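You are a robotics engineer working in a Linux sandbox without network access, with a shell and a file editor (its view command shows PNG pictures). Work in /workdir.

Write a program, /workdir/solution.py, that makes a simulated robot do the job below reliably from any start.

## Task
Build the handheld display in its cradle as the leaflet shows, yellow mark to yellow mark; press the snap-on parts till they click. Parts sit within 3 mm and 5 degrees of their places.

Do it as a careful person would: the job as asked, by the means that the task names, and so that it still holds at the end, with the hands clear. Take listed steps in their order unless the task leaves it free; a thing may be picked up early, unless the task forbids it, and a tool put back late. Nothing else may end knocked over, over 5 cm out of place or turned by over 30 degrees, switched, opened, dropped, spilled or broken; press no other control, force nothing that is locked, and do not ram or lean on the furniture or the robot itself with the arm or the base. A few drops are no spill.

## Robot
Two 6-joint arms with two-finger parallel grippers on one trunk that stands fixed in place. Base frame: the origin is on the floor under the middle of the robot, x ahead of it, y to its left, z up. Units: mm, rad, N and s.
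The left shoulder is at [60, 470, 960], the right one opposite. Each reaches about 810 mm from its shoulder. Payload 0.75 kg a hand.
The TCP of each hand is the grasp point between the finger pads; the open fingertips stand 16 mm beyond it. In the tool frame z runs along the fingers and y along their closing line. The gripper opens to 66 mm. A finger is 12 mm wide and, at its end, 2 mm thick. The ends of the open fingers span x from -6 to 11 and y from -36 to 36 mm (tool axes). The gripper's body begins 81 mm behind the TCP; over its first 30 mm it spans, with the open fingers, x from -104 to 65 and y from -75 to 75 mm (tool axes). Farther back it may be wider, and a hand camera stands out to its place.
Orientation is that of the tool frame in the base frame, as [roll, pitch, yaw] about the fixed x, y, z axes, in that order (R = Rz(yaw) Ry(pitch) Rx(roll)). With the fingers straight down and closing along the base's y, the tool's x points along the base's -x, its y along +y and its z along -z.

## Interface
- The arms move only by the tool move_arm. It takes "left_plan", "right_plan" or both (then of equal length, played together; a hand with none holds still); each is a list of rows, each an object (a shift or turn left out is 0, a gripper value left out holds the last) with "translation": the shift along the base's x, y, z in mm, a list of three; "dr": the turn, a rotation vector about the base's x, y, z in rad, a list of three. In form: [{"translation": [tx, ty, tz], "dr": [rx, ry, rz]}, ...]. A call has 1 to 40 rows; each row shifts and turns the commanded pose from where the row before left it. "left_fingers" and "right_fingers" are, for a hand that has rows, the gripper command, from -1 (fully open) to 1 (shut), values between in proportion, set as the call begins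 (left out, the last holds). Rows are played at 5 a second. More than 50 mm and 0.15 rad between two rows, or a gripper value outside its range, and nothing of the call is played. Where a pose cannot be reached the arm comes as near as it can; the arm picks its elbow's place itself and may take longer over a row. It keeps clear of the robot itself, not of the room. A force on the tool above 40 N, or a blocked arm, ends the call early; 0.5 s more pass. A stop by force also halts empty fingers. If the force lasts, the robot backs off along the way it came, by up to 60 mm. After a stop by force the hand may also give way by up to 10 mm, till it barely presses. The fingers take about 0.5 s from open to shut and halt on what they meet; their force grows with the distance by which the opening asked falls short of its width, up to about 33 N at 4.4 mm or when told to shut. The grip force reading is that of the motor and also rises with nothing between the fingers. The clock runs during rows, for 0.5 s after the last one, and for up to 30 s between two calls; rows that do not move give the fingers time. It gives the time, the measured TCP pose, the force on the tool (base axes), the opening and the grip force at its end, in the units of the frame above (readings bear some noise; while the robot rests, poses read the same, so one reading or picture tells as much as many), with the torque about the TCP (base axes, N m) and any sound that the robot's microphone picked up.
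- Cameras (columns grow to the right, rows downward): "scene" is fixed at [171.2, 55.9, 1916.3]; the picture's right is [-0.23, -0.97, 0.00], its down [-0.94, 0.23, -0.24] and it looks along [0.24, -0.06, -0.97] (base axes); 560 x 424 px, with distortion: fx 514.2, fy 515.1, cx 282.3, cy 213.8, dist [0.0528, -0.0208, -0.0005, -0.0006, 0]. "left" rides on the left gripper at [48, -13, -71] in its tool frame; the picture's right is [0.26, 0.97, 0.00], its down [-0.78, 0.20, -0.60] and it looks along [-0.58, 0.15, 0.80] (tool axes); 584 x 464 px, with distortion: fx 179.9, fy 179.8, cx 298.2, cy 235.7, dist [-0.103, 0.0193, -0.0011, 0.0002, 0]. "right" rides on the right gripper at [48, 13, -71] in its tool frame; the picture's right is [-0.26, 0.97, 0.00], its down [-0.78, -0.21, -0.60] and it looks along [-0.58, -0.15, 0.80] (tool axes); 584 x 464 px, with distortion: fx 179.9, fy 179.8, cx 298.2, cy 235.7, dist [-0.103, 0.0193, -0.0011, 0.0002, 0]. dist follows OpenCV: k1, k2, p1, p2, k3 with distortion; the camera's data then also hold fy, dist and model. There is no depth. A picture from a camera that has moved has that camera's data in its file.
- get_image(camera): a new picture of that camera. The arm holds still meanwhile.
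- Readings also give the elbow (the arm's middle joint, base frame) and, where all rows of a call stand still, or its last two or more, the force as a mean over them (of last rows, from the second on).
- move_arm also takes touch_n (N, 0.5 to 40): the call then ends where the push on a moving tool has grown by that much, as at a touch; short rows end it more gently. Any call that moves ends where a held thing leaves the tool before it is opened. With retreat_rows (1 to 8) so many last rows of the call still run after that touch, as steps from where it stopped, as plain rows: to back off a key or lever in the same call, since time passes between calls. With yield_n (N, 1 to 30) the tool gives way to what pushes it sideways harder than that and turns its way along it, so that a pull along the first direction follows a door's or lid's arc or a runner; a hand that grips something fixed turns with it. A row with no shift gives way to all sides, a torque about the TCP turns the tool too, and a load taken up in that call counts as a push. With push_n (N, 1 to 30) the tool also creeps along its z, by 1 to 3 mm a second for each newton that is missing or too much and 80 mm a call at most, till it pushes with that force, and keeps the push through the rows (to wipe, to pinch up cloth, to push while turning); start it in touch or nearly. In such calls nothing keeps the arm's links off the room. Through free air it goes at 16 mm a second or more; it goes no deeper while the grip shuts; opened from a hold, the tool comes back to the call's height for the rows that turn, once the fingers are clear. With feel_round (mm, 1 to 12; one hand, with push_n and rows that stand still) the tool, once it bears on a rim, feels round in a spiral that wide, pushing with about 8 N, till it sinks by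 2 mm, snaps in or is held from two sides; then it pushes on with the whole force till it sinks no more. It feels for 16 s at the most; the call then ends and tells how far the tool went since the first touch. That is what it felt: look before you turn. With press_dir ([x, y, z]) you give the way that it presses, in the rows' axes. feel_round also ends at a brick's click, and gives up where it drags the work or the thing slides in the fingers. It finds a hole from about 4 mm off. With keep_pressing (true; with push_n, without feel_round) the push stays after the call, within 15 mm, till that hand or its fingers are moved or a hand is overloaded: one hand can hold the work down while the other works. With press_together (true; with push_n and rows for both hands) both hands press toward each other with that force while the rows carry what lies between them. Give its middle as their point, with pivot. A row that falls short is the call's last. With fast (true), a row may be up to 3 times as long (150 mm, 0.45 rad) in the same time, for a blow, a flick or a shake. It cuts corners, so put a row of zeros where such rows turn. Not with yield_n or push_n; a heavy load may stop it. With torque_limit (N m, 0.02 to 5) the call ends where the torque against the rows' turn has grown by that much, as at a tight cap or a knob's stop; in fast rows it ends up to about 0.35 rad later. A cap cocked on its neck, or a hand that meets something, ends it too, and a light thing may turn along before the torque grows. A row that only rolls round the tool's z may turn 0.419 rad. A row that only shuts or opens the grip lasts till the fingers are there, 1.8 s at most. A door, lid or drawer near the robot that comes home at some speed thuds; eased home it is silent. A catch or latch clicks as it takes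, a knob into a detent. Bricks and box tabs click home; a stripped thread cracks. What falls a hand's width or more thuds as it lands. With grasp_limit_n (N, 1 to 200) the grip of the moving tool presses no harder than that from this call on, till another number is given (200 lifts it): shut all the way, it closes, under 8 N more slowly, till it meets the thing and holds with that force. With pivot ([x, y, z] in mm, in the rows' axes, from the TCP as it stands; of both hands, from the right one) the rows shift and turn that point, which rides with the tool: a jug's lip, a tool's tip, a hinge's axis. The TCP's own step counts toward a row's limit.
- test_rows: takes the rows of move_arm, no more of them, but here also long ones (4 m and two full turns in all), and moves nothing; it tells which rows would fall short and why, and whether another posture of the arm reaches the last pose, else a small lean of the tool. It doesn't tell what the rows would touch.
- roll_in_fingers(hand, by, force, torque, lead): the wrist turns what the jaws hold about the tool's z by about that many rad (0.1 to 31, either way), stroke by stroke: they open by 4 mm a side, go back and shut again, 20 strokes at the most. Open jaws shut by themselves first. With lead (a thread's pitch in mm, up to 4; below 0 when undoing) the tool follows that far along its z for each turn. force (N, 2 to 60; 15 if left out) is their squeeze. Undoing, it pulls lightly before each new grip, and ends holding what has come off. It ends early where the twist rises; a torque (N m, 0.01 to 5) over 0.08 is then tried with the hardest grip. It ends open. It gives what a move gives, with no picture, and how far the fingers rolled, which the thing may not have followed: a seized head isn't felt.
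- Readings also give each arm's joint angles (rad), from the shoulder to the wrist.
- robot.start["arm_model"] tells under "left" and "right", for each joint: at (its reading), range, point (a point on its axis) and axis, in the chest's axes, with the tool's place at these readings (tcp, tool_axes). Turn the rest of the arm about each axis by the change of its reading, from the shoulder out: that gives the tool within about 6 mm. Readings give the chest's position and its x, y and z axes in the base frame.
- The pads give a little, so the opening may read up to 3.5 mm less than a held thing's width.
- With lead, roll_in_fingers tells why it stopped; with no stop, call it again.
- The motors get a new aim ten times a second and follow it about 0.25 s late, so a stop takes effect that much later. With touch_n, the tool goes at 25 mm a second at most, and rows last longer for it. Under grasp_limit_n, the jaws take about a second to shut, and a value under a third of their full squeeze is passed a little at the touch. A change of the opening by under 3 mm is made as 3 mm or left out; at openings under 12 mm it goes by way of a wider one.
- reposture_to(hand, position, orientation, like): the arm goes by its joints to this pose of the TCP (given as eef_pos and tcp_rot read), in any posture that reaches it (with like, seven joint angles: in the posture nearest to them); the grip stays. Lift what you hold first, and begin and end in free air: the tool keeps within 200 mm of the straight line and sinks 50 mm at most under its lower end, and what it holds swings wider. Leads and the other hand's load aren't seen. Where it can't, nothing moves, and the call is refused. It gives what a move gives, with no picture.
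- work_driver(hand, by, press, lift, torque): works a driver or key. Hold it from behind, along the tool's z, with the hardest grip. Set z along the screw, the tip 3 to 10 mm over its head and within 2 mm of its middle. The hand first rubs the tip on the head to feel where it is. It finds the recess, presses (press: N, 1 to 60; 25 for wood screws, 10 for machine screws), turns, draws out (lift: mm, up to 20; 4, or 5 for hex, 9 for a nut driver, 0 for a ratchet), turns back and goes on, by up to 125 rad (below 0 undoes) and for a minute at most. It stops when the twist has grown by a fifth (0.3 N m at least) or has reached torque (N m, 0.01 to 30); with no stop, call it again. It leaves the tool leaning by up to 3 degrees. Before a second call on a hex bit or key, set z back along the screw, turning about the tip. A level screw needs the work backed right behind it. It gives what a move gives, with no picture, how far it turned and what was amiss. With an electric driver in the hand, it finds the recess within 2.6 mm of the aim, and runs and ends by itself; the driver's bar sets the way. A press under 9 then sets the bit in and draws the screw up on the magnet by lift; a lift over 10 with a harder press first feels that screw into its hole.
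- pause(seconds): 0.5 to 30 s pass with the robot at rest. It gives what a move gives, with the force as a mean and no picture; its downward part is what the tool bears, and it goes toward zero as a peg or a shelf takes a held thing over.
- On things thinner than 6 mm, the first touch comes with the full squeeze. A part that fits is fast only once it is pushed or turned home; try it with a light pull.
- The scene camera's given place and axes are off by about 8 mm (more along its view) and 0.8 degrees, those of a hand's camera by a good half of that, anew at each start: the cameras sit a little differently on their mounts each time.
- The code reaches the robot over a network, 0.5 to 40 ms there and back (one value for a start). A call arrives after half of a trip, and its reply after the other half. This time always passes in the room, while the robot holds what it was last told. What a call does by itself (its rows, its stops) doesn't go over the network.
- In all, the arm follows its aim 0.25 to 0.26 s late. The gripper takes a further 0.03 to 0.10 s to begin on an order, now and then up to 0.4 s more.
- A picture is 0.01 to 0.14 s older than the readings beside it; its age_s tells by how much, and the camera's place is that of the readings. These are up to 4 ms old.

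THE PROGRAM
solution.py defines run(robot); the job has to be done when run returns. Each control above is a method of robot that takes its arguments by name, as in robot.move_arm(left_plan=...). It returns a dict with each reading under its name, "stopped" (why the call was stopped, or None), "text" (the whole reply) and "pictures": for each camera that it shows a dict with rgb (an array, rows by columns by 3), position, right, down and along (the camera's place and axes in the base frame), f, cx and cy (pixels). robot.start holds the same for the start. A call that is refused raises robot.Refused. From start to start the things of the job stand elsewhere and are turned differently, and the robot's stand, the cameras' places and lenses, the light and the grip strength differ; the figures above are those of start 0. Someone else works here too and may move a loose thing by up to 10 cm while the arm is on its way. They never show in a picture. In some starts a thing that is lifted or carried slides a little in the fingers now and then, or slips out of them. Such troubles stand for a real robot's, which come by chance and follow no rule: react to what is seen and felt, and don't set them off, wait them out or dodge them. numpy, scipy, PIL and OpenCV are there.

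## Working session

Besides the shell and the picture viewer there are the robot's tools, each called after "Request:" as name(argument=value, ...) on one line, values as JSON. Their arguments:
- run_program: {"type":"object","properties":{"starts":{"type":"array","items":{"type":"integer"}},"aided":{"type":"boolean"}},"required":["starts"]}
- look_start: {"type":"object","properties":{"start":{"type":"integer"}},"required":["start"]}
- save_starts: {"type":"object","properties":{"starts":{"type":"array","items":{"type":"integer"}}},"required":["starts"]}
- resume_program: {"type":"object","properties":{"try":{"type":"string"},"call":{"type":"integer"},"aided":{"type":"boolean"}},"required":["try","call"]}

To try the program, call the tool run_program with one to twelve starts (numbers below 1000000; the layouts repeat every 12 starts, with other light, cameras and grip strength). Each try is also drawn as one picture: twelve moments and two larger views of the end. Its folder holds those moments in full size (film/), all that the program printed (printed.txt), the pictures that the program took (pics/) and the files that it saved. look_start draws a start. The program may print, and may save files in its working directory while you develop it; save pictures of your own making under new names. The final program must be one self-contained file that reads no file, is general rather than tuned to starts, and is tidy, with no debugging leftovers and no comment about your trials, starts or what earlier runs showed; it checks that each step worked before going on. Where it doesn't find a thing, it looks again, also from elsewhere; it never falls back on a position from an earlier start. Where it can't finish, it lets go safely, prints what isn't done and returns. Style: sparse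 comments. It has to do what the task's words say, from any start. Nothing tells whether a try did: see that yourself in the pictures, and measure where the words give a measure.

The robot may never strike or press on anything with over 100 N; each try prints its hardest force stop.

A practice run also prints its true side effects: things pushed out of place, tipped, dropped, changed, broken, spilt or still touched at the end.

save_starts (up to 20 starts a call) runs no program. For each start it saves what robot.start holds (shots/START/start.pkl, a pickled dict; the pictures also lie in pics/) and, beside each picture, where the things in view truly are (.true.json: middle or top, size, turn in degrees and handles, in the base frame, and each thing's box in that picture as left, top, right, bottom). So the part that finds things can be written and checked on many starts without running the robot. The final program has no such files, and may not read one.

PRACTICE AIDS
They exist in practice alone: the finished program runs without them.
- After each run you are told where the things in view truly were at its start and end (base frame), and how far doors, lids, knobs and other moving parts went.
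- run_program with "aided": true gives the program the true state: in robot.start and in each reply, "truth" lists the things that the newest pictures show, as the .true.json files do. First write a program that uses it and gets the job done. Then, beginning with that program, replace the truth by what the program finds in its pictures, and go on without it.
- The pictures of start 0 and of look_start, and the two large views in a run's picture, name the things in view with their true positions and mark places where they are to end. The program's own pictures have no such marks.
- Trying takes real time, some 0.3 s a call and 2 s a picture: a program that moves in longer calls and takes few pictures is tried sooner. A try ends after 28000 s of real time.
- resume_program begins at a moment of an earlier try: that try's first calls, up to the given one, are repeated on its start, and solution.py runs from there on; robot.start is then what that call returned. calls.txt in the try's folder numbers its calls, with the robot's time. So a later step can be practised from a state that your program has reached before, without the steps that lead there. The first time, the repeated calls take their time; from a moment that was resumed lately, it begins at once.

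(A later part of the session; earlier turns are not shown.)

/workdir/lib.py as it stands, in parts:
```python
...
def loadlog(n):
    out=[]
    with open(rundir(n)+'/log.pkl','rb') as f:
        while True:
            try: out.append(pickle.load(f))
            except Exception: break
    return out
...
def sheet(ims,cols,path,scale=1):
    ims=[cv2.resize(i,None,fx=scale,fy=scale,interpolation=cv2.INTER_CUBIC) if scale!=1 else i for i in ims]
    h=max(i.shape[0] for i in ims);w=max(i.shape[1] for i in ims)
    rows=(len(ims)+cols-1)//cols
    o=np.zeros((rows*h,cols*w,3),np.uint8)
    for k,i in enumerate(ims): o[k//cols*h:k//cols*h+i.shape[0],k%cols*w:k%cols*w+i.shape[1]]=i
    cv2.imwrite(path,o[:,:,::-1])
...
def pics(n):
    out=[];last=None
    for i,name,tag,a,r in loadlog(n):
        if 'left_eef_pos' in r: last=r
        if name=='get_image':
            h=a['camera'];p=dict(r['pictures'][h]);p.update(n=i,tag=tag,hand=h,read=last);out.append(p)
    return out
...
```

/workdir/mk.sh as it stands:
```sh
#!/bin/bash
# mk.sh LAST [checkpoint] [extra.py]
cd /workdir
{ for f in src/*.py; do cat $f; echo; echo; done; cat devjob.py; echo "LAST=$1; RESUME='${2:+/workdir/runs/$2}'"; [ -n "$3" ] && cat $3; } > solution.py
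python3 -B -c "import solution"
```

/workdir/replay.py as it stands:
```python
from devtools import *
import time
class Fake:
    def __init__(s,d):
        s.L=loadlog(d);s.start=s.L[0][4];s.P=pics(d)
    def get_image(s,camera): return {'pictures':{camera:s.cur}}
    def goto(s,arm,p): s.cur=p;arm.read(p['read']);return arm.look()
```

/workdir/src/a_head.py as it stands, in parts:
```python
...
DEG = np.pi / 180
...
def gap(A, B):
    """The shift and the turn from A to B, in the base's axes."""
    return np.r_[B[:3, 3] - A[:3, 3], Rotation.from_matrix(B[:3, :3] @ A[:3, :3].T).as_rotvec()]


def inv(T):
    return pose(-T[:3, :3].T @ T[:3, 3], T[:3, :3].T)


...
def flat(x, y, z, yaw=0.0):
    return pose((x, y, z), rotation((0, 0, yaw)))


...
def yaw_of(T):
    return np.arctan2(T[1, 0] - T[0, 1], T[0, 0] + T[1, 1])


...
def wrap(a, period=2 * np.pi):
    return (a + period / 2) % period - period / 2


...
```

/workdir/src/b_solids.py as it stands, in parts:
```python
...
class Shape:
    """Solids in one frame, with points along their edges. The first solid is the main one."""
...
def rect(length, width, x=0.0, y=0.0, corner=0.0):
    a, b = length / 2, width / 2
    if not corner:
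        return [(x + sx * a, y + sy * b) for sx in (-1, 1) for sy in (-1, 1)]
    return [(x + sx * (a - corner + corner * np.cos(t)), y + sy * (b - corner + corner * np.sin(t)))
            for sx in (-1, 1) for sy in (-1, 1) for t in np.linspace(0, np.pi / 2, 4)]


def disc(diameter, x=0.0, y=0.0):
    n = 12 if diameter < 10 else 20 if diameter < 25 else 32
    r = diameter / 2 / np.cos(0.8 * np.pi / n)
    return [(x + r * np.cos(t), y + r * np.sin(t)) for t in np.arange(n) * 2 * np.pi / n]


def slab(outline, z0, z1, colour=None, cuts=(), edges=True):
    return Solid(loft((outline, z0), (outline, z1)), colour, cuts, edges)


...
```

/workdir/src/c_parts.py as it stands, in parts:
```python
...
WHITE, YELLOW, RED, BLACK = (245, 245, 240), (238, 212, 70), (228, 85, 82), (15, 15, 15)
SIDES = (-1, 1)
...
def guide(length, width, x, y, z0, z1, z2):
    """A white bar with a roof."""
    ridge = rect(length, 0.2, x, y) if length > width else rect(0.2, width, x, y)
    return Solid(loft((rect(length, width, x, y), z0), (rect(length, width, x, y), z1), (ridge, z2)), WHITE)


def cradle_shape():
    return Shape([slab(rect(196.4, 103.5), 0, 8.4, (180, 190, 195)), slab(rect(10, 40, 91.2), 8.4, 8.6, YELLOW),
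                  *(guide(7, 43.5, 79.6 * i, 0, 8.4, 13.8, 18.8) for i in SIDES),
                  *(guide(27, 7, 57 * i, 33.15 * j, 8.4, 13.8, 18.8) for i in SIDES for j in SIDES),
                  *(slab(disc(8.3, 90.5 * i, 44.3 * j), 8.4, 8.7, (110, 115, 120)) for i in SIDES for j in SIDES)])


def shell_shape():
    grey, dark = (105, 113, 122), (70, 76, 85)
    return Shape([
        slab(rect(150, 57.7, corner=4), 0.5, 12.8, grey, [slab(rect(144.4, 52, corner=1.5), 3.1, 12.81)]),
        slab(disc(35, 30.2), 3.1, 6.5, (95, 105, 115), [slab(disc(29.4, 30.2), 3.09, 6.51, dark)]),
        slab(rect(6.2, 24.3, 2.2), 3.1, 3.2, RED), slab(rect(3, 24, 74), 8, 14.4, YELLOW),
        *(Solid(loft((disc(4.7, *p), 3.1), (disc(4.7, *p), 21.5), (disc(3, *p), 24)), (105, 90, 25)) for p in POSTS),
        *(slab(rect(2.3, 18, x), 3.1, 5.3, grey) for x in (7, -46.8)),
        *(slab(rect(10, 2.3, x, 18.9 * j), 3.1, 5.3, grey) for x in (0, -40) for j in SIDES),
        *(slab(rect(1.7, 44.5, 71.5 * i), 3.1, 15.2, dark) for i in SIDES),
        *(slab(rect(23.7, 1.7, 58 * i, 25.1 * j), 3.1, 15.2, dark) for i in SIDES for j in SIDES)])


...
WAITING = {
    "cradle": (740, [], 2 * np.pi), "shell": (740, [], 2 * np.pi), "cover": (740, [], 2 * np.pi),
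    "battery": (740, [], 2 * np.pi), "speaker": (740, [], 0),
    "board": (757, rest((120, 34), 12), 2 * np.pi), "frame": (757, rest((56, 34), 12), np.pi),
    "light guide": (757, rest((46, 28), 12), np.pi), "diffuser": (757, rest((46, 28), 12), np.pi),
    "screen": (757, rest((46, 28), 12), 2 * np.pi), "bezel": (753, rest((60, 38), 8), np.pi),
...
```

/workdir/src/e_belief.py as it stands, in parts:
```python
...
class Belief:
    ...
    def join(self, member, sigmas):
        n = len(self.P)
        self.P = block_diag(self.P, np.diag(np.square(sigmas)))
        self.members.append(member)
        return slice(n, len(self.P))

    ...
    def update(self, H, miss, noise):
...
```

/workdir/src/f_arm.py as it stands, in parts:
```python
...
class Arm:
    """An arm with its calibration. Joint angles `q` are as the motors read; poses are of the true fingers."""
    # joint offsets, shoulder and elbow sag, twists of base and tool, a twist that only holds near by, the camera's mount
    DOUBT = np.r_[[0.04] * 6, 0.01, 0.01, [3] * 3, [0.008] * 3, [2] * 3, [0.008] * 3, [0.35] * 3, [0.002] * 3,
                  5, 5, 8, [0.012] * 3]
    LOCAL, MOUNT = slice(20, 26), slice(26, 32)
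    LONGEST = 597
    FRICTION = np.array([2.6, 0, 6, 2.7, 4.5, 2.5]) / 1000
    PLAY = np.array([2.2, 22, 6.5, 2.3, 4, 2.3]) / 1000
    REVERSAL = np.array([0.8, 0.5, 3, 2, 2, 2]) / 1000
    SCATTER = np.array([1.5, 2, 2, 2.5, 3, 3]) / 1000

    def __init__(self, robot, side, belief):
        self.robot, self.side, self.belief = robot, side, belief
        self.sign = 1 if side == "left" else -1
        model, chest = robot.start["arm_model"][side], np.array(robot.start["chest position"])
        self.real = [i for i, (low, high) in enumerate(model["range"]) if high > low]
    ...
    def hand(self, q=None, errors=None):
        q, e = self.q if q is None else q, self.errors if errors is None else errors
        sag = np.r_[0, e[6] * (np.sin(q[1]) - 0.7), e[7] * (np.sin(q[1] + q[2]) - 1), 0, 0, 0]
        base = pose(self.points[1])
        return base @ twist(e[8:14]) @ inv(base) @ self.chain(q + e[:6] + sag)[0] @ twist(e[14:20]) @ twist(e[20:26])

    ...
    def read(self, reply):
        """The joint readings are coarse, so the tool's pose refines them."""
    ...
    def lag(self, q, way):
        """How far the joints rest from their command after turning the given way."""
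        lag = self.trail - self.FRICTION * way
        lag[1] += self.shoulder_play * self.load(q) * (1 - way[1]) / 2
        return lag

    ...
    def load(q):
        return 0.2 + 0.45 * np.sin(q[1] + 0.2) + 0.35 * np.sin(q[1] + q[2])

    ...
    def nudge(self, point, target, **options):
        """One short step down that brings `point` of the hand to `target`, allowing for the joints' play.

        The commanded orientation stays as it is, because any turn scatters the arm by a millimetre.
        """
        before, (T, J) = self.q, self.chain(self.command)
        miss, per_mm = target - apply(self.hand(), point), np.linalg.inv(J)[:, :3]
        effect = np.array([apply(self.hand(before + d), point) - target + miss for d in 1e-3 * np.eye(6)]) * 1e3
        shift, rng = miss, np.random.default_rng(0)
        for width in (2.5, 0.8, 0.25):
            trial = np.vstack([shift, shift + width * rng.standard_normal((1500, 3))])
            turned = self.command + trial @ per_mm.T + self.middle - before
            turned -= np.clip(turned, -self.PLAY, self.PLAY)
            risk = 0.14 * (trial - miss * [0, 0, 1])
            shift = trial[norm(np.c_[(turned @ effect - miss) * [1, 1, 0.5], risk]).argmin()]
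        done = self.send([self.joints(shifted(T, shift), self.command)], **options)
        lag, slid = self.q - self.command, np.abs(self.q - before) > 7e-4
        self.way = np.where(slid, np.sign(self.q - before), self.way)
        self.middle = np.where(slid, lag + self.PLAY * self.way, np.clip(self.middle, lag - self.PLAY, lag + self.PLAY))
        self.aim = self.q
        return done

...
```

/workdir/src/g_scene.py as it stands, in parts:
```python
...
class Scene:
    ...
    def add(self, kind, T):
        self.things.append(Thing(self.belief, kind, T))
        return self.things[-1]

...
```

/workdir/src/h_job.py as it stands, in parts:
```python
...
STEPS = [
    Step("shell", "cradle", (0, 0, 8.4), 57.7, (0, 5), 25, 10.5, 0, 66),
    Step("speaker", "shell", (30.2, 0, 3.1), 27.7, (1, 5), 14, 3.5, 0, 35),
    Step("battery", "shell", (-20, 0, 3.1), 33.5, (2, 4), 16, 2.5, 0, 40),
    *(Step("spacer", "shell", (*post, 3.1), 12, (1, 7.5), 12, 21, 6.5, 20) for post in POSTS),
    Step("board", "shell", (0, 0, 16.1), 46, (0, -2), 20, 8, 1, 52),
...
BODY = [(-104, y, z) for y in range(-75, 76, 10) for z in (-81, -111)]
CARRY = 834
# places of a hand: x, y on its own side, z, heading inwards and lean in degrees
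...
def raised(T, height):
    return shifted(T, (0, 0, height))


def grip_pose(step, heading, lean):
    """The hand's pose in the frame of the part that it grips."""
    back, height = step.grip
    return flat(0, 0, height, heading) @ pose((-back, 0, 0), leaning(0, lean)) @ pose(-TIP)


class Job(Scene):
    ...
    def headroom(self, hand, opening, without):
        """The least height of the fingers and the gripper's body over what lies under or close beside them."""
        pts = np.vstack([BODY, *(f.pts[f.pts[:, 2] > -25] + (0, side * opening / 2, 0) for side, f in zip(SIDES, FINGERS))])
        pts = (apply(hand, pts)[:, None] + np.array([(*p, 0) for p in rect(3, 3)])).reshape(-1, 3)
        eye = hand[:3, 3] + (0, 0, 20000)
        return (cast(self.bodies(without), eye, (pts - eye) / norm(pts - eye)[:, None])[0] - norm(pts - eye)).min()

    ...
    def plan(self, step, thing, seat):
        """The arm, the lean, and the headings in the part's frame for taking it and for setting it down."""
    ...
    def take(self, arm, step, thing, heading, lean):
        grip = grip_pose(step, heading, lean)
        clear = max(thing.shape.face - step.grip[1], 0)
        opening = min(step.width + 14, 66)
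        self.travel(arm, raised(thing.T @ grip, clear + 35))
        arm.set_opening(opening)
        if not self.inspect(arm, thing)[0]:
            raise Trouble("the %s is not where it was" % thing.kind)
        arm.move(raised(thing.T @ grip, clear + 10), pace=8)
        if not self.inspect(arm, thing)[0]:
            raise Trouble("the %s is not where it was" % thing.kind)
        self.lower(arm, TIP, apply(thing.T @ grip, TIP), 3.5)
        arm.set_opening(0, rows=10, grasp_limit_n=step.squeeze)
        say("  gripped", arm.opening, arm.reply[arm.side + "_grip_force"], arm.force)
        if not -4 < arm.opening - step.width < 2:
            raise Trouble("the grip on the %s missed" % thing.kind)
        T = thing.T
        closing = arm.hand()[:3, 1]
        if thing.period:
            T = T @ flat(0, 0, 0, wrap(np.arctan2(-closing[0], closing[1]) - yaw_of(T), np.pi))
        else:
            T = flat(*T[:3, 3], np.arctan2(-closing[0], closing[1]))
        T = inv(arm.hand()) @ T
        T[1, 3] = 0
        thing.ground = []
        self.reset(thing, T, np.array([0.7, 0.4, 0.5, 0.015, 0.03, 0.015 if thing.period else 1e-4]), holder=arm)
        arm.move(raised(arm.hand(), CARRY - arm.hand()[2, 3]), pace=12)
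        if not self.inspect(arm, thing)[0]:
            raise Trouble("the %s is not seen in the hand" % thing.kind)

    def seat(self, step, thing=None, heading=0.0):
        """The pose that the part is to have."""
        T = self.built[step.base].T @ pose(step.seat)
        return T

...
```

```bash
cd /workdir && cat > t14.py <<'E'
from replay import *
import sys
G=load(*'abcdefgh');globals().update(G)
np.set_printoptions(precision=1,suppress=True,linewidth=220)
LAY=pickle.load(open('tmp/layouts.pkl','rb'))
NAME={'shell':'back shell','speaker':'round speaker','spacer':'white spacer','board':'circuit board','screen':'black screen','frame':'backlight frame','bezel':'steel bezel','cover':'front cover','red cap':'red key cap','yellow cap':'yellow key cap','green cap':'green key cap','knob':'black wheel cap'}
def truth(lay,kind):
    o=[t for t in LAY[lay].values() if t['name']==NAME.get(kind,kind) and 'yaw' in t]
    if not o and kind in('green cap','knob'):
        y=np.array(truth(lay,'yellow cap')[0]['centre']);r=np.array(truth(lay,'red cap')[0]['centre'])
        o=[{'centre':y+(y-r)*(1 if kind=='green cap' else 2),'yaw':0}]
    return o[:4 if kind=='spacer' else 1]
if __name__=='__main__':
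  R=Fake('runs/018_start108')
  for lay in map(int,sys.argv[1:]):
    J=Job(R);J.built['cradle']=J.add('cradle',flat(500,-8,740,-np.pi/2));t0=time.time()
    for k in {s.kind for s in STEPS}:
        for t in truth(lay,k): J.add(k,flat(*t['centre'][:2],WAITING[k][0],t['yaw']*DEG))
    out=[]
    for step in STEPS:
        c=[t for t in J.things if t.kind==step.kind and not t.parent]
        if not c: out.append(step.kind+' missing');continue
        thing=c[0];seat=J.seat(step)
        try:
            arm,lean,a,b=J.plan(step,thing,seat)
            out.append('%s %s%.0f (%.0f/%.0f %.0f/%.0f)'%(step.kind[:5],arm.side[0],lean/DEG,wrap(a+yaw_of(thing.T))/DEG,J.headroom(thing.T@grip_pose(step,a,lean),min(step.width+14,66),thing),wrap(b+yaw_of(seat))/DEG,J.headroom(raised(seat,step.leave)@grip_pose(step,b,lean),step.spread,thing)))
        except Trouble as e: out.append(step.kind+' FAIL')
        thing.T=seat;thing.parent=J.built[step.base];J.built[step.kind]=thing
    print(lay,'%.0fs'%(time.time()-t0),'; '.join(out))
E
python3 t14.py 0 1 2 3
```

```text
0 11s shell r21 (69/5 90/5); speak r15 (43/5 75/2); batte r27 (96/4 90/-0); space r24 (48/14 60/2); space r33 (48/14 75/2); space r15 (48/14 60/2); space r15 (33/14 75/2); board l27 (-100/15 -90/2); frame l15 (-102/24 -90/11); light l21 (-105/16 -90/5); diffu l21 (-102/15 -90/7); scree l21 (-99/16 -90/8); bezel l21 (-102/14 -90/13); cover r21 (78/8 90/21); red c r24 (48/11 60/4); yello r18 (33/11 15/6); green r15 (30/11 15/6); knob r15 (33/13 75/8)
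1 10s shell r21 (105/5 90/5); speak r15 (45/5 75/2); batte r27 (86/4 90/-0); space r24 (49/14 60/2); space r33 (49/14 75/2); space r15 (49/14 60/2); space r15 (34/14 75/2); board l27 (-74/15 -90/2); frame l15 (-76/24 -90/11); light l21 (-79/16 -90/5); diffu l21 (-76/15 -90/7); scree l21 (-73/16 -90/8); bezel l21 (-76/14 -90/13); cover r21 (83/8 90/21); red c r27 (49/11 60/3); yello r24 (49/11 15/6); green r18 (34/11 15/6); knob r15 (30/13 75/8)
2 10s shell r21 (107/5 90/5); speak r15 (47/5 75/2); batte r27 (71/4 90/-0); space r24 (48/14 60/2); space r33 (48/14 75/2); space r15 (33/14 60/2); space r15 (48/14 75/2); board l27 (-71/15 -90/2); frame l15 (-73/24 -90/11); light l21 (-76/16 -90/5); diffu l21 (-73/15 -90/7); scree l21 (-70/16 -90/8); bezel l21 (-73/14 -90/13); cover r21 (110/8 90/21); red c r18 (48/11 60/4); yello r15 (48/11 15/6); green r15 (33/11 15/6); knob r15 (30/13 75/8)
3 10s shell r21 (81/5 90/5); speak r15 (28/5 75/2); batte r27 (107/4 90/-0); space r24 (46/14 60/2); space r33 (46/14 75/2); space r15 (46/14 60/2); space r15 (31/14 75/2); board l27 (-109/15 -90/2); frame l15 (-111/24 -90/11); light l21 (-114/16 -90/5); diffu l21 (-111/15 -90/7); scree l21 (-108/16 -90/8); bezel l21 (-111/14 -90/13); cover r21 (76/8 90/21); red c r18 (46/11 60/4); yello r15 (46/11 15/6); green r15 (45/11 15/6); knob r15 (30/13 75/8)
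```

Request:
run_program(starts=[108], aided=true)

```text
start 108: the program crashed; ended at 223 s after 93 calls; force stops 0; side effects: unit speaker is still touched; picture: runs/019_start108/film.png
truly, at the start (base frame, mm): back shell middle [356.0, -126.0, 752.0], turned -111.0 degrees; round speaker middle [441.0, -402.0, 745.0], turned -122.0 degrees; white spacer middle [631.0, -244.0, 752.0], turned -87.0 degrees; white spacer middle [634.0, -296.0, 752.0], turned -87.0 degrees; white spacer middle [636.0, -348.0, 752.0], turned -87.0 degrees; white spacer middle [639.0, -400.0, 752.0], turned -87.0 degrees; circuit board middle [342.0, 342.0, 771.0], turned -100.0 degrees; light guide middle [434.0, 365.0, 758.0], turned -105.0 degrees; diffuser middle [414.0, 275.0, 757.0], turned -102.0 degrees; black screen middle [395.0, 185.0, 758.0], turned -99.0 degrees; battery middle [372.0, -347.0, 745.0], turned -84.0 degrees; backlight frame middle [311.0, 200.0, 763.0], turned -102.0 degrees; steel bezel middle [497.0, 257.0, 756.0], turned -102.0 degrees; front cover middle [475.0, -222.0, 751.0], turned -102.0 degrees; red key cap middle [681.0, -241.0, 752.0], turned -87.0 degrees; yellow key cap middle [684.0, -293.0, 752.0], turned -87.0 degrees
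truly, at the end (base frame, mm): back shell middle [500.0, -10.0, 762.0], turned -90.0 degrees; round speaker middle [442.0, -402.0, 818.0], turned -121.0 degrees; circuit board middle [342.0, 342.0, 771.0], turned -100.0 degrees; light guide middle [434.0, 365.0, 758.0], turned -105.0 degrees; diffuser middle [414.0, 275.0, 757.0], turned -102.0 degrees; black screen middle [395.0, 185.0, 758.0], turned -99.0 degrees; battery middle [372.0, -347.0, 745.0], turned -84.0 degrees; backlight frame middle [311.0, 200.0, 763.0], turned -102.0 degrees; steel bezel middle [497.0, 257.0, 756.0], turned -102.0 degrees; front cover middle [475.0, -222.0, 751.0], turned -102.0 degrees; black wheel cap middle [689.0, -397.0, 754.0], turned -87.0 degrees; peg holder middle [660.0, -320.0, 745.0], turned -87.0 degrees; panel holder middle [414.0, 275.0, 748.0], turned -102.0 degrees
truly, parts that move: tare key slides from 0 (shut) to 2 (open) mm: -0 at the start, -0 to -0 on the way, -0 at the end
Traceback (most recent call last):
  File "solution.py", line 1284, in run
    main(job,first)
    ~~~~^^^^^^^^^^^
  File "solution.py", line 1287, in main
    save(job,k);job.fit(STEPS[k])
                ~~~~~~~^^^^^^^^^^
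  File "solution.py", line 1211, in fit
    self.put(arm, step, thing, putting - taking if thing.period else putting)
    ~~~~~~~~^^^^^^^^^^^^^^^^^^^^^^^^^^^^^^^^^^^^^^^^^^^^^^^^^^^^^^^^^^^^^^^^^
  File "solution.py", line 1188, in put
    self.travel(arm, goal(step.mouth + 30))
    ~~~~~~~~~~~^^^^^^^^^^^^^^^^^^^^^^^^^^^^
  File "solution.py", line 1116, in travel
    arm.move(raised(goal, level - goal[2, 3]))
    ~~~~~~~~^^^^^^^^^^^^^^^^^^^^^^^^^^^^^^^^^^
  File "solution.py", line 828, in move
    raise Trouble("a pose is out of reach")
<run_path>.Trouble: a pose is out of reach
```

```bash
cd /workdir && cat runs/019_start108/say.txt; python3 - <<'E'
from lib import *
L=loadlog(19)
for e in L[-3:]: print(e[1],e[4].get('truth',None) and e[4]['truth'][:2])
E
```

```text
5      see cradle OK 0.62 n642 s1 [-0.1 -0.  -4.5 -3.3 35.3 -0. ]
7      see cradle OK 0.61 n564 s1 [-0.8  1.4 -0.7  4.5 12.7  2.3]
9      see cradle OK 0.66 n562 s0 [ 0.7  0.1 -0.2 -2.3 -3.3  2.7]
12      see cradle OK 0.66 n574 s0 [-0.2 -0.1  0.2 -0.5 -2.   1.6]
15      see cradle OK 0.63 n612 s0 [-0.  -0.3  0.3 -1.1 -0.6 -2.9]
17      see cradle OK 0.72 n292 s0 [-0.3 -0.2 -0.2 -0.  -1.1  0.2]
19      see cradle NO 0.00 n0 s0 [0. 0. 0. 0. 0. 0.]
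21      see cradle NO 0.00 n0 s0 [0. 0. 0. 0. 0. 0.]
23      see cradle NO 0.00 n0 s0 [0. 0. 0. 0. 0. 0.]
27      see cradle OK 0.60 n486 s1 [ -0.4   0.1  -5.9   0.4 -24.7  -7.5]
29      see cradle OK 0.65 n597 s2 [  0.5   0.9  -0.7  16.5 -15.    0.1]
31      see cradle OK 0.69 n443 s1 [-1.8 -0.3  0.1  6.3 -5.   2. ]
34      see cradle OK 0.67 n581 s0 [ 0.6  0.6  0.4  2.3 -1.  -2.8]
37      see cradle OK 0.68 n564 s1 [ 0.3  0.4  0.  -1.   1.4 -0.7]
39      see cradle OK 0.70 n433 s1 [ 0.5 -0.2  0.3  0.1  0.4 -1.4]
41      see cradle OK 0.68 n107 s2 [ 0.3 -0.1 -0.  -1.2 -0.6 -1.4]
43      see cradle NO 0.00 n0 s0 [0. 0. 0. 0. 0. 0.]
45      see cradle NO 0.00 n0 s0 [0. 0. 0. 0. 0. 0.]
46 cradle [499.9 -12.5 740. ] -90 0 0
46 diffuser [416.7 272.3 757. ] 77 0.86 0.0
46 light guide [436.8 361.1 757. ] 74 0.85 0.075
46 bezel [498.7 251.  753. ] 77 0.77 0.023
46 spacer [ 630.7 -299.1  746. ] 0 0.71 -0.028
46 speaker [ 437.1 -403.6  740. ] 0 0.7 -0.003
46 spacer [ 634.3 -402.9  746. ] 0 0.68 -0.027
46 spacer [ 633.4 -350.7  746. ] 0 0.64 -0.027
46 spacer [ 629.  -247.1  746. ] 0 0.62 -0.026
46 yellow cap [ 680.3 -297.1  746. ] 0 0.62 -0.234
46 battery [ 369.8 -348.4  740. ] -85 0.62 0.151
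46 frame [314.6 197.1 757. ] 77 0.56 0.002
46 knob [ 685.8 -400.5  746. ] 0 0.55 -0.004
46 cover [ 474.  -224.2  740. ] -103 0.52 -0.207
46 green cap [ 684. -349.  746.] 0 0.52 0.049
46 shell [ 356.1 -128.2  740. ] -110 0.48 0.006
46 red cap [ 679.4 -245.4  746. ] 0 0.47 -0.25
46 screen [405.  179.9 757. ] -93 0.46 0.032
46 board [343.8 339.  757. ] -101 0.41 0.045
46 CHECKPOINT 0
46 shell right [ 21. 180. 180.]
50      see shell OK 0.57 n734 s1 [-0.  -1.1 -0.9  0.1 -0.1 -7.9]
52      see shell OK 0.53 n734 s0 [-0.   0.   0.1 -0.5 -0.5  2.6]
53    nudge [-0.4  0.  14.2] F [2.1 0.5 2.4] lag [ -4.1   2.2   0.2   8.2   9.9 -13.5]
54    nudge [-0.6 -0.3 10.3] F [1.8 0.5 2.7] lag [ -4.3   2.3   1.1   8.    9.7 -13.7]
55    nudge [-1.3 -0.7  6.6] F [-1.7 -1.1  3.3] lag [-3.6  2.7  0.9  3.8 12.9 -9.1]
56    nudge [0.9 1.  3.7] F [-5.3 -4.9  1.9] lag [ -4.2   3.   12.2  13.2   1.5 -18.3]
57    nudge [-1.2 -1.1 -0.3] F [3.2 0.9 2.5] lag [ -5.    2.2   1.    6.1   7.6 -10.8]
58   gripped 57.4 22.9 [1.1 0.3 7.5]
60      see shell OK 0.52 n717 s2 [-0.2 -0.3  0.6 -5.2  3.2  7.7]
63      see shell OK 0.53 n717 s1 [-0.1 -0.   0.4 -6.   4.3 -2.2]
63      see cradle OK 0.72 n126 s1 [-0.   0.3 -0.3 -1.1  0.5  0.3]
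65      see shell OK 0.57 n711 s1 [-0.   0.1  0.   1.1 -2.8 -2.2]
65      see cradle OK 0.77 n258 s1 [ 0.2 -0.1  0.3 -2.1  1.1 -1.3]
65   hover [-0.3  0.5 19.7  0.4  0.3 -2.2]
66    nudge [ 0.1  0.2 17.3] F [1.9 1.3 2.8] lag [-2.9  8.6 -1.3 -3.   9.   4.6]
67    nudge [-0.5  0.1 14.1] F [3.1 0.7 2.7] lag [-2.   8.5 -0.2 -4.2  8.9  6.3]
68    nudge [-0.9 -0.4 11.3] F [0.7 0.1 2.4] lag [-1.9  5.4  5.4 -4.9  7.2  4. ]
69    nudge [-0.2  0.6  7.8] F [-11.6 -10.    1.4] lag [ 3.2  7.1 16.6 -3.3 -1.5  3.7]
70    nudge [ 0.1 -0.2  6.5] F [-7.8 -7.6  2.5] lag [ 2.9  3.4 19.7 -3.9  0.8  3.6]
71    nudge [ 0.2 -0.1  3.4] F [-12.   -9.7   2. ] lag [ 2.7  6.  17.3 -4.   2.5  3.7]
72    nudge [ 0.4 -0.2  2. ] F [-10.9  -9.1   1.7] lag [ 2.1  5.4 17.7 -4.2  3.4  3.7]
73    nudge [ 0.6 -0.   1.8] F [-10.6  -9.    2.8] lag [ 2.1  0.9 20.8 -4.3  3.5  3.4]
74    nudge [0.7 0.7 1.2] F [7.8 5.7 7. ] lag [-2.  13.2  2.2 -2.6  7.4  0.7]
75      see shell OK 0.52 n708 s3 [-0.2  0.1  0.5  3.8  9.1 -0.9]
75      see cradle OK 0.65 n505 s1 [-0.   0.2 -0.1 -0.6  0.7 -1.5]
75   down [-0.7  0.6  1.4 -1.2 -1.8 -0.1]
78      see cradle OK 0.70 n526 s1 [ 0.2 -0.1 -0.1 -1.7 -1.1  0.4]
78      see shell OK 0.47 n729 s1 [-0.2  0.1  0.5 -0.5 -1.2 -1. ]
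78   left [-0.1  0.1  0.1 -0.2 -0.5 -0.9]
78 CHECKPOINT 1
78 speaker right [ 15.  45. 165.]
83      see speaker OK 0.90 n96 s3 [ 1.7 -0.5 -2.6  4.4  4.   1.3]
85      see speaker OK 0.90 n106 s1 [-0.   0.2 -0.3  1.1 -1.2  0. ]
86    nudge [ 0.4 -0.6 12. ] F [-2.8 -1.3  3.8] lag [-2.7 -1.3  9.2 -9.7  5.5 12.3]
87    nudge [-0.3 -0.   9.1] F [-5.  -0.4  3.7] lag [ -2.9  -1.6  10.5 -11.5   8.   14.1]
88    nudge [ 0.8 -0.2  6.2] F [-1.1 -0.9  2.8] lag [ -3.2  -1.5   8.8 -10.4   5.1  11.7]
89    nudge [ 0.  -0.3  3.5] F [-4.5 -0.4  4.1] lag [ -3.8  -2.7  12.3 -12.2   6.3  12.6]
90    nudge [0.1 0.3 0.3] F [-3.6 -1.1  3. ] lag [ -2.8  -3.6  12.4 -12.6   6.   15.5]
91   gripped 27.0 11.6 [-3.5 -1.   3.4]
93      see speaker OK 0.76 n91 s1 [-0.  -0.4  0.   3.3  4.6  0. ]
move_arm [{'name': 'back shell', 'centre': [500.0, -10.0, 762.0], 'size': [150.0, 58.0, 24.0], 'yaw': -90.0, 'tilt': 0, 'foot_top_z': [750.0, 774.0]}, {'name': 'round speaker', 'centre': [441.0, -402.0, 745.0], 'size': [28.0, 28.0, 10.0], 'yaw': -122.0, 'tilt': 0, 'foot_top_z': [740.0, 750.0]}]
move_arm [{'name': 'back shell', 'centre': [500.0, -10.0, 762.0], 'size': [150.0, 58.0, 24.0], 'yaw': -90.0, 'tilt': 0, 'foot_top_z': [750.0, 774.0]}, {'name': 'round speaker', 'centre': [442.0, -402.0, 818.0], 'size': [28.0, 28.0, 10.0], 'yaw': -121.0, 'tilt': 0, 'foot_top_z': [813.0, 823.0]}]
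get_image [{'name': 'back shell', 'centre': [500.0, -10.0, 762.0], 'size': [150.0, 58.0, 24.0], 'yaw': -90.0, 'tilt': 0, 'foot_top_z': [750.0, 774.0]}, {'name': 'round speaker', 'centre': [442.0, -402.0, 818.0], 'size': [28.0, 28.0, 10.0], 'yaw': -121.0, 'tilt': 0, 'foot_top_z': [813.0, 823.0]}]
```

View /workdir/runs/019_start108/film.png

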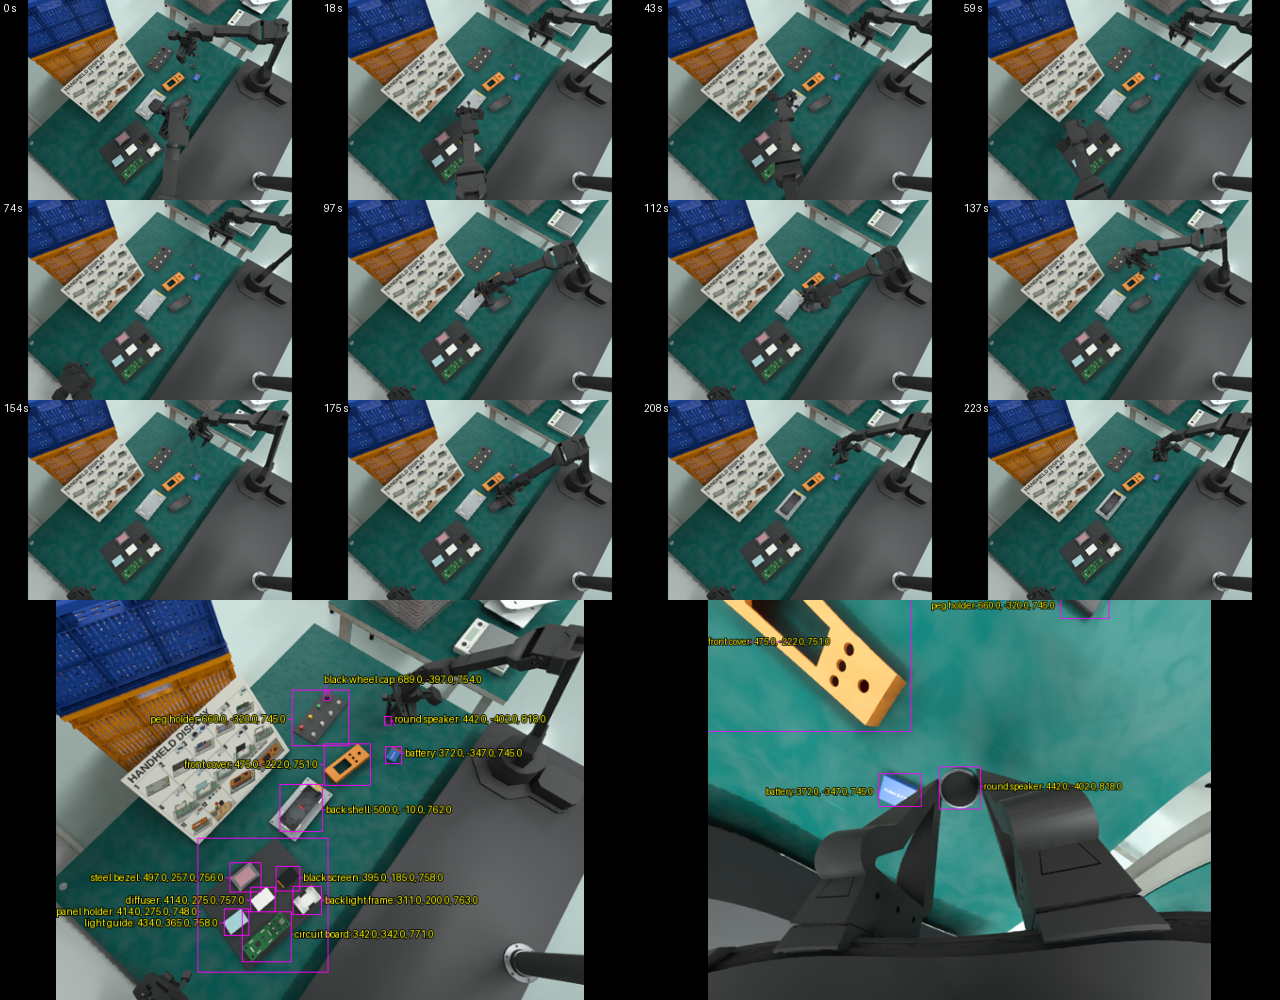

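```bash
cd /workdir && cat > t15.py <<'E'
import sys,glob,pickle,numpy as np
E=[e for d in sorted(glob.glob('runs/018*')) for e in pickle.load(open(d+'/err.pkl','rb'))]
np.set_printoptions(precision=2,suppress=True,linewidth=220)
dq=np.array([e[7] for e in E]).reshape(-1,10,6)*1e3;dc=np.array([e[8] for e in E]).reshape(-1,10,6)*1e3;lag=np.array([e[9] for e in E]).reshape(-1,10,6)*1e3
near=np.array([e[1]>=7 for e in E[::10]])
for j in (0,2,3,4,5,1):
  for name,m in (('far',~near),('near',near)):
    res=[]
    for P in np.arange(0,9,.5) if j!=1 else (5,10,22):
      for thr in (.4,.7,1.2):
       for a in (1,.7,.4):
        err=[]
        for q,c,l in zip(dq[m,:,j],dc[m,:,j],lag[m,:,j]):
            mid=l[0]+P*np.sign(q[0])
            for k in range(1,10):
                t=c[k]+mid-l[k-1];t-=np.clip(t,-P,P);err.append(q[k]-t)
                mid=mid+a*(l[k]+P*np.sign(q[k])-mid) if abs(q[k])>thr else np.clip(mid,l[k]-P,l[k]+P)
        res.append((np.sqrt(np.mean(np.square(err))),P,thr,a))
    print(j,name,[tuple(np.round(r,2).tolist()) for r in sorted(res)[:3]],'P0',round(res[0][0],2))
E
python3 t15.py
```

```text
0 far [(0.68, 3.0, 0.4, 0.7), (0.7, 3.0, 1.2, 1.0), (0.71, 3.0, 1.2, 0.7)] P0 2.83
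0 near [(1.07, 3.0, 0.4, 0.4), (1.13, 3.5, 0.4, 0.4), (1.16, 3.0, 0.4, 0.7)] P0 3.75
2 far [(3.02, 8.5, 1.2, 0.4), (3.03, 8.0, 1.2, 0.4), (3.04, 8.5, 0.7, 0.4)] P0 8.63
2 near [(1.55, 7.5, 1.2, 0.7), (1.55, 8.0, 1.2, 0.4), (1.56, 7.5, 1.2, 0.4)] P0 7.03
3 far [(0.94, 2.5, 1.2, 0.7), (0.96, 2.5, 0.7, 0.4), (0.96, 2.5, 1.2, 0.4)] P0 2.11
3 near [(1.35, 2.5, 0.4, 0.4), (1.37, 2.5, 0.7, 0.4), (1.37, 2.5, 1.2, 0.4)] P0 2.66
4 far [(1.61, 4.0, 1.2, 0.4), (1.61, 4.0, 0.4, 0.4), (1.64, 3.5, 0.4, 0.4)] P0 3.93
4 near [(1.24, 3.5, 1.2, 0.4), (1.26, 4.0, 1.2, 0.4), (1.28, 3.0, 1.2, 0.4)] P0 3.0
5 far [(1.52, 3.0, 0.7, 0.7), (1.53, 3.0, 1.2, 0.7), (1.54, 3.0, 0.7, 0.4)] P0 3.15
5 near [(1.61, 2.5, 0.7, 0.4), (1.61, 2.5, 1.2, 0.4), (1.61, 2.5, 0.4, 0.4)] P0 3.14
1 far [(2.15, 10.0, 1.2, 0.7), (2.27, 10.0, 1.2, 1.0), (2.27, 22.0, 1.2, 1.0)] P0 3.03
1 near [(1.34, 5.0, 1.2, 0.7), (1.39, 5.0, 1.2, 0.4), (1.41, 5.0, 0.7, 0.4)] P0 1.7
```

```bash
cd /workdir && python3 - <<'E'
s=open('src/f_arm.py').read()
s=s.replace("PLAY = np.array([2.2, 22, 6.5, 2.3, 4, 2.3])","PLAY = np.array([2.7, 15, 7.5, 2.5, 3.8, 2.8])")
s=s.replace('''        self.middle = np.where(slid, lag + self.PLAY * self.way, np.clip(self.middle, lag - self.PLAY, lag + self.PLAY))
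''','''        seen = np.where(slid, lag + self.PLAY * self.way, np.clip(self.middle, lag - self.PLAY, lag + self.PLAY))
        self.middle += 0.5 * (seen - self.middle)
''')
open('src/f_arm.py','w').write(s)
s=open('src/h_job.py').read()
s=s.replace('''        T = thing.T
        closing = arm.hand()[:3, 1]
        if thing.period:
            T = T @ flat(0, 0, 0, wrap(np.arctan2(-closing[0], closing[1]) - yaw_of(T), np.pi))
        else:
            T = flat(*T[:3, 3], np.arctan2(-closing[0], closing[1]))
        T = inv(arm.hand()) @ T
''','''        T = inv(arm.hand()) @ thing.T @ flat(0, 0, 0, gap(thing.T @ grip, arm.hand())[5])
''').replace("putting - taking if thing.period else putting","putting - taking")
s=s.replace("2.5, 0, 40),","2.5, 0, 39),")
open('src/h_job.py','w').write(s)
E
cat > t16.py <<'E'
from replay import *
G=load(*'abcdefgh');globals().update(G)
np.set_printoptions(precision=2,suppress=True,linewidth=220)
def build(D,arg):
    return [(Shape([slab(rect(D['L'], D['W']), 10-D['t'], 10, (180, 190, 195)), slab(rect(D['yl'], 40, D['yx']), 10, 10.2, YELLOW),
                  *(guide(D['gt'], D['gl'], D['gx'] * i, 0, 10, 10+D['g1'], 10+D['g2']) for i in SIDES),
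                  *(guide(D['sl'], D['gt'], D['sx'] * i, D['sy'] * j, 10, 10+D['g1'], 10+D['g2']) for i in SIDES for j in SIDES),
                  *(slab(disc(8.3, D['bx'] * i, D['by'] * j), 10, 10.3, (110, 115, 120)) for i in SIDES for j in SIDES)]),np.eye(4))]
E
python3 - <<'E'
import pickle,sys
sys.path.insert(0,'/workdir')
from replay import *
F=[]
with open('runs/019_start108/fits.pkl','rb') as f:
    while True:
        try: F.append(pickle.load(f))
        except EOFError: break
P={p['n']:p for p in pics(19)}
ims=[]
for n in (12,75,78,93):
    im=cv2.resize(P[n]['rgb'][40:360,80:500],None,fx=2,fy=2,interpolation=cv2.INTER_CUBIC)
    for e in F:
        if e[0]==n:
            for u,a in zip(e[4],e[5]): cv2.circle(im,tuple((((u-(80,40)+.5)*2-.5)*8).astype(int).tolist()),6,(0,255,0) if a>.5 else (255,0,255),-1,cv2.LINE_AA,3)
    ims.append(im)
sheet(ims,2,'tmp/a.png')
E
```

```text
(no output)
```

View /workdir/tmp/a.png

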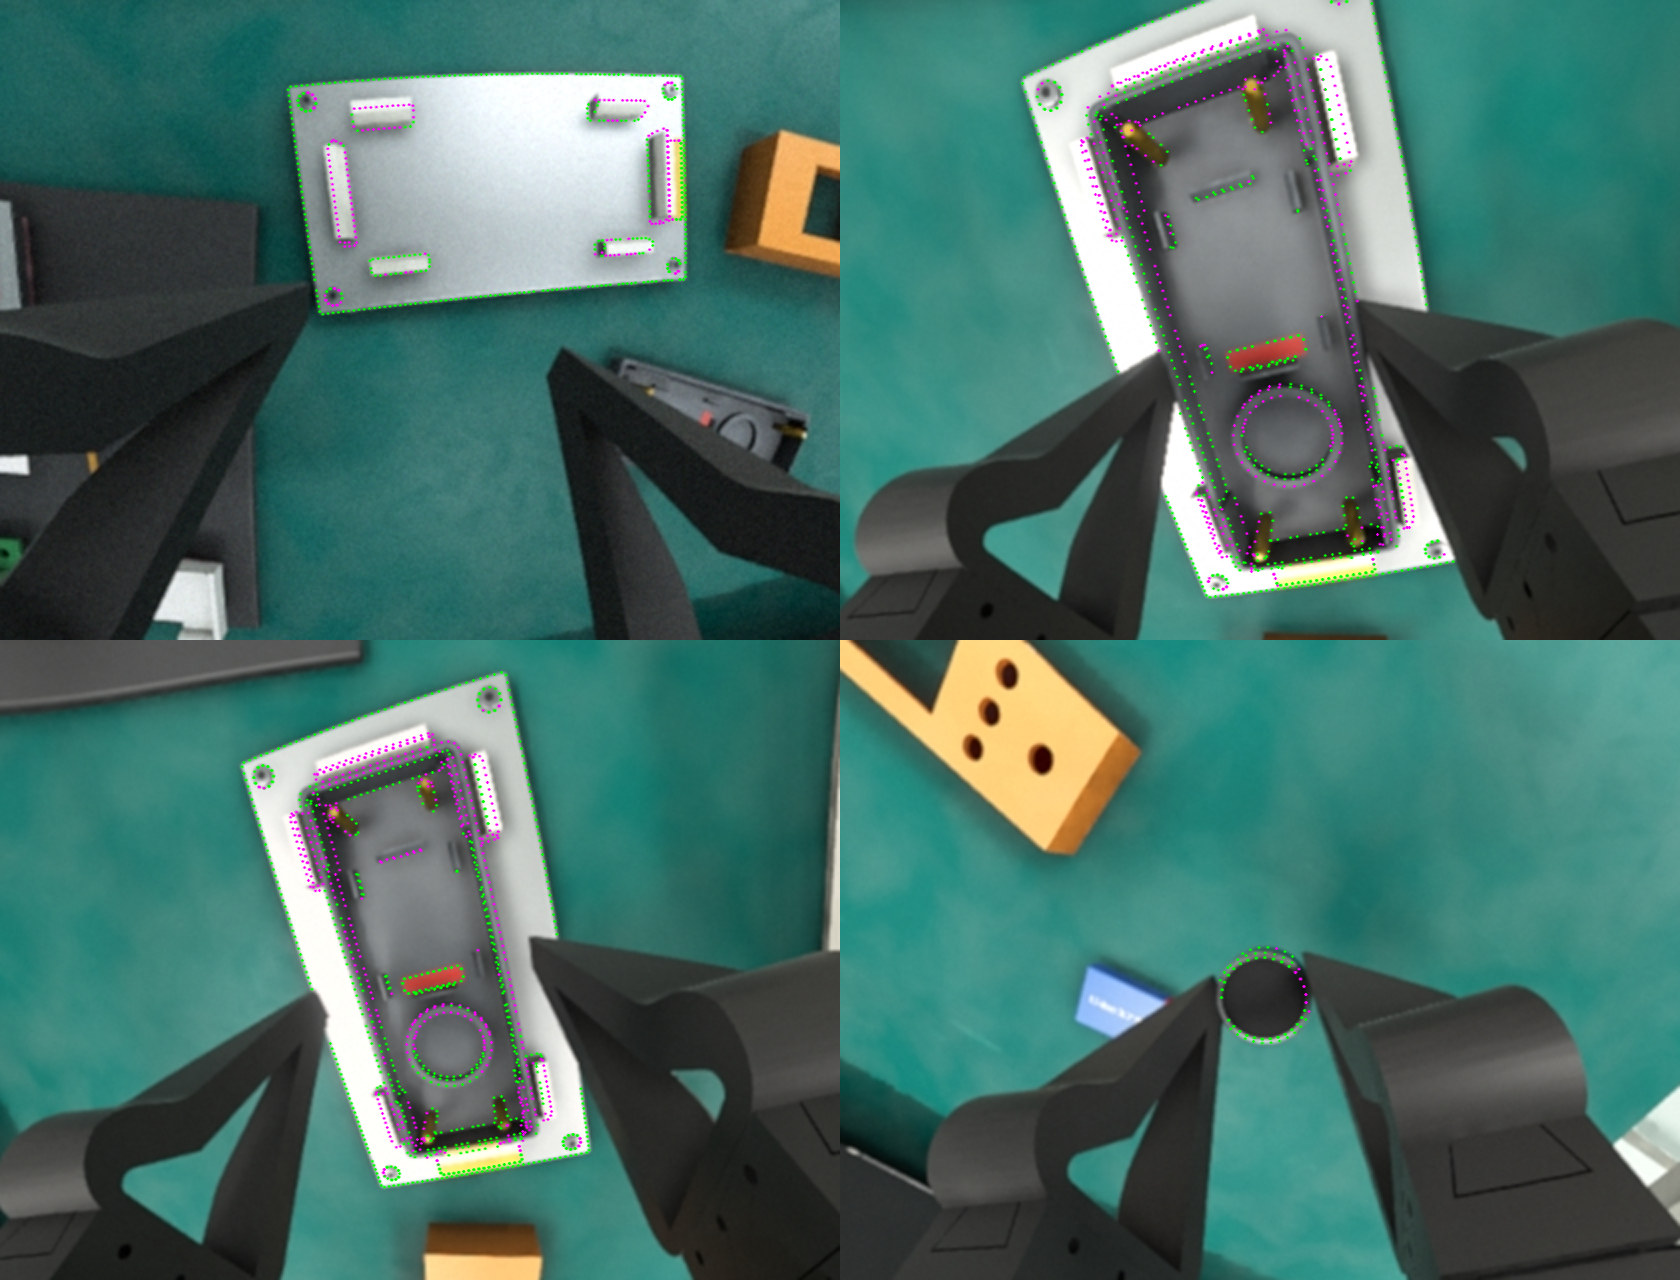

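```bash
cd /workdir && python3 - <<'E'
s=open('src/c_parts.py').read()
a=s.index("def cradle_shape");b=s.index("def shell_shape")
t=s[a:b].replace("0, 8.4, (180","1.6, 10, (180").replace("8.4, 8.6","10, 10.2").replace("8.4, 13.8, 18.8","10, 15.4, 20.4").replace("8.4, 8.7","10, 10.3")
open('src/c_parts.py','w').write(s[:a]+t+s[b:]);print(t)
s=open('src/h_job.py').read()
s=s.replace("(0, 0, 8.4)","(0, 0, 10)").replace("CARRY = 834","CARRY = 836")
open('src/h_job.py','w').write(s)
E
cat > ov.py <<'E'
# ov.py rundir n1 n2 ... : overlays of fits
import sys
from replay import *
def fits(d):
    F=[]
    with open(d+'/fits.pkl','rb') as f:
        while True:
            try: F.append(pickle.load(f))
            except Exception: break
    return F
if __name__=='__main__':
    d=glob.glob('runs/'+sys.argv[1]+'*')[0];F=fits(d);P={p['n']:p for p in pics(d)}
    a=sys.argv[2:];s=2;box=(110,80,470,350);dots=True;cols=2
    if a[0]=='z': s=4;box=(210,180,390,320);a=a[1:]
    if a[0]=='m': s=3;box=(180,150,420,330);a=a[1:]
    if a[0]=='f': s=1.3;box=(0,0,584,400);a=a[1:]
    if a[0]=='n': dots=False;a=a[1:]
    ims=[]
    for n in map(int,a):
        im=cv2.resize((255*(P[n]['rgb'][box[1]:box[3],box[0]:box[2]]/255.)**.85).astype(np.uint8),None,fx=s,fy=s,interpolation=cv2.INTER_CUBIC)
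        for e in F:
            if e[0]==n and dots:
                for u,g in zip(e[4],e[5]): cv2.circle(im,tuple((((u-box[:2]+.5)*s-.5)*8).astype(int).tolist()),6,(0,255,0) if g>.5 else (255,0,255),-1,cv2.LINE_AA,3)
        cv2.putText(im,str(n),(5,20),0,.7,(255,255,0),2);ims.append(im)
    sheet(ims,2,'tmp/a.png')
E
./mk.sh 8
```

```text
def cradle_shape():
    return Shape([slab(rect(196.4, 103.5), 1.6, 10, (180, 190, 195)), slab(rect(10, 40, 91.2), 10, 10.2, YELLOW),
                  *(guide(7, 43.5, 79.6 * i, 0, 10, 15.4, 20.4) for i in SIDES),
                  *(guide(27, 7, 57 * i, 33.15 * j, 10, 15.4, 20.4) for i in SIDES for j in SIDES),
                  *(slab(disc(8.3, 90.5 * i, 44.3 * j), 10, 10.3, (110, 115, 120)) for i in SIDES for j in SIDES)])
```

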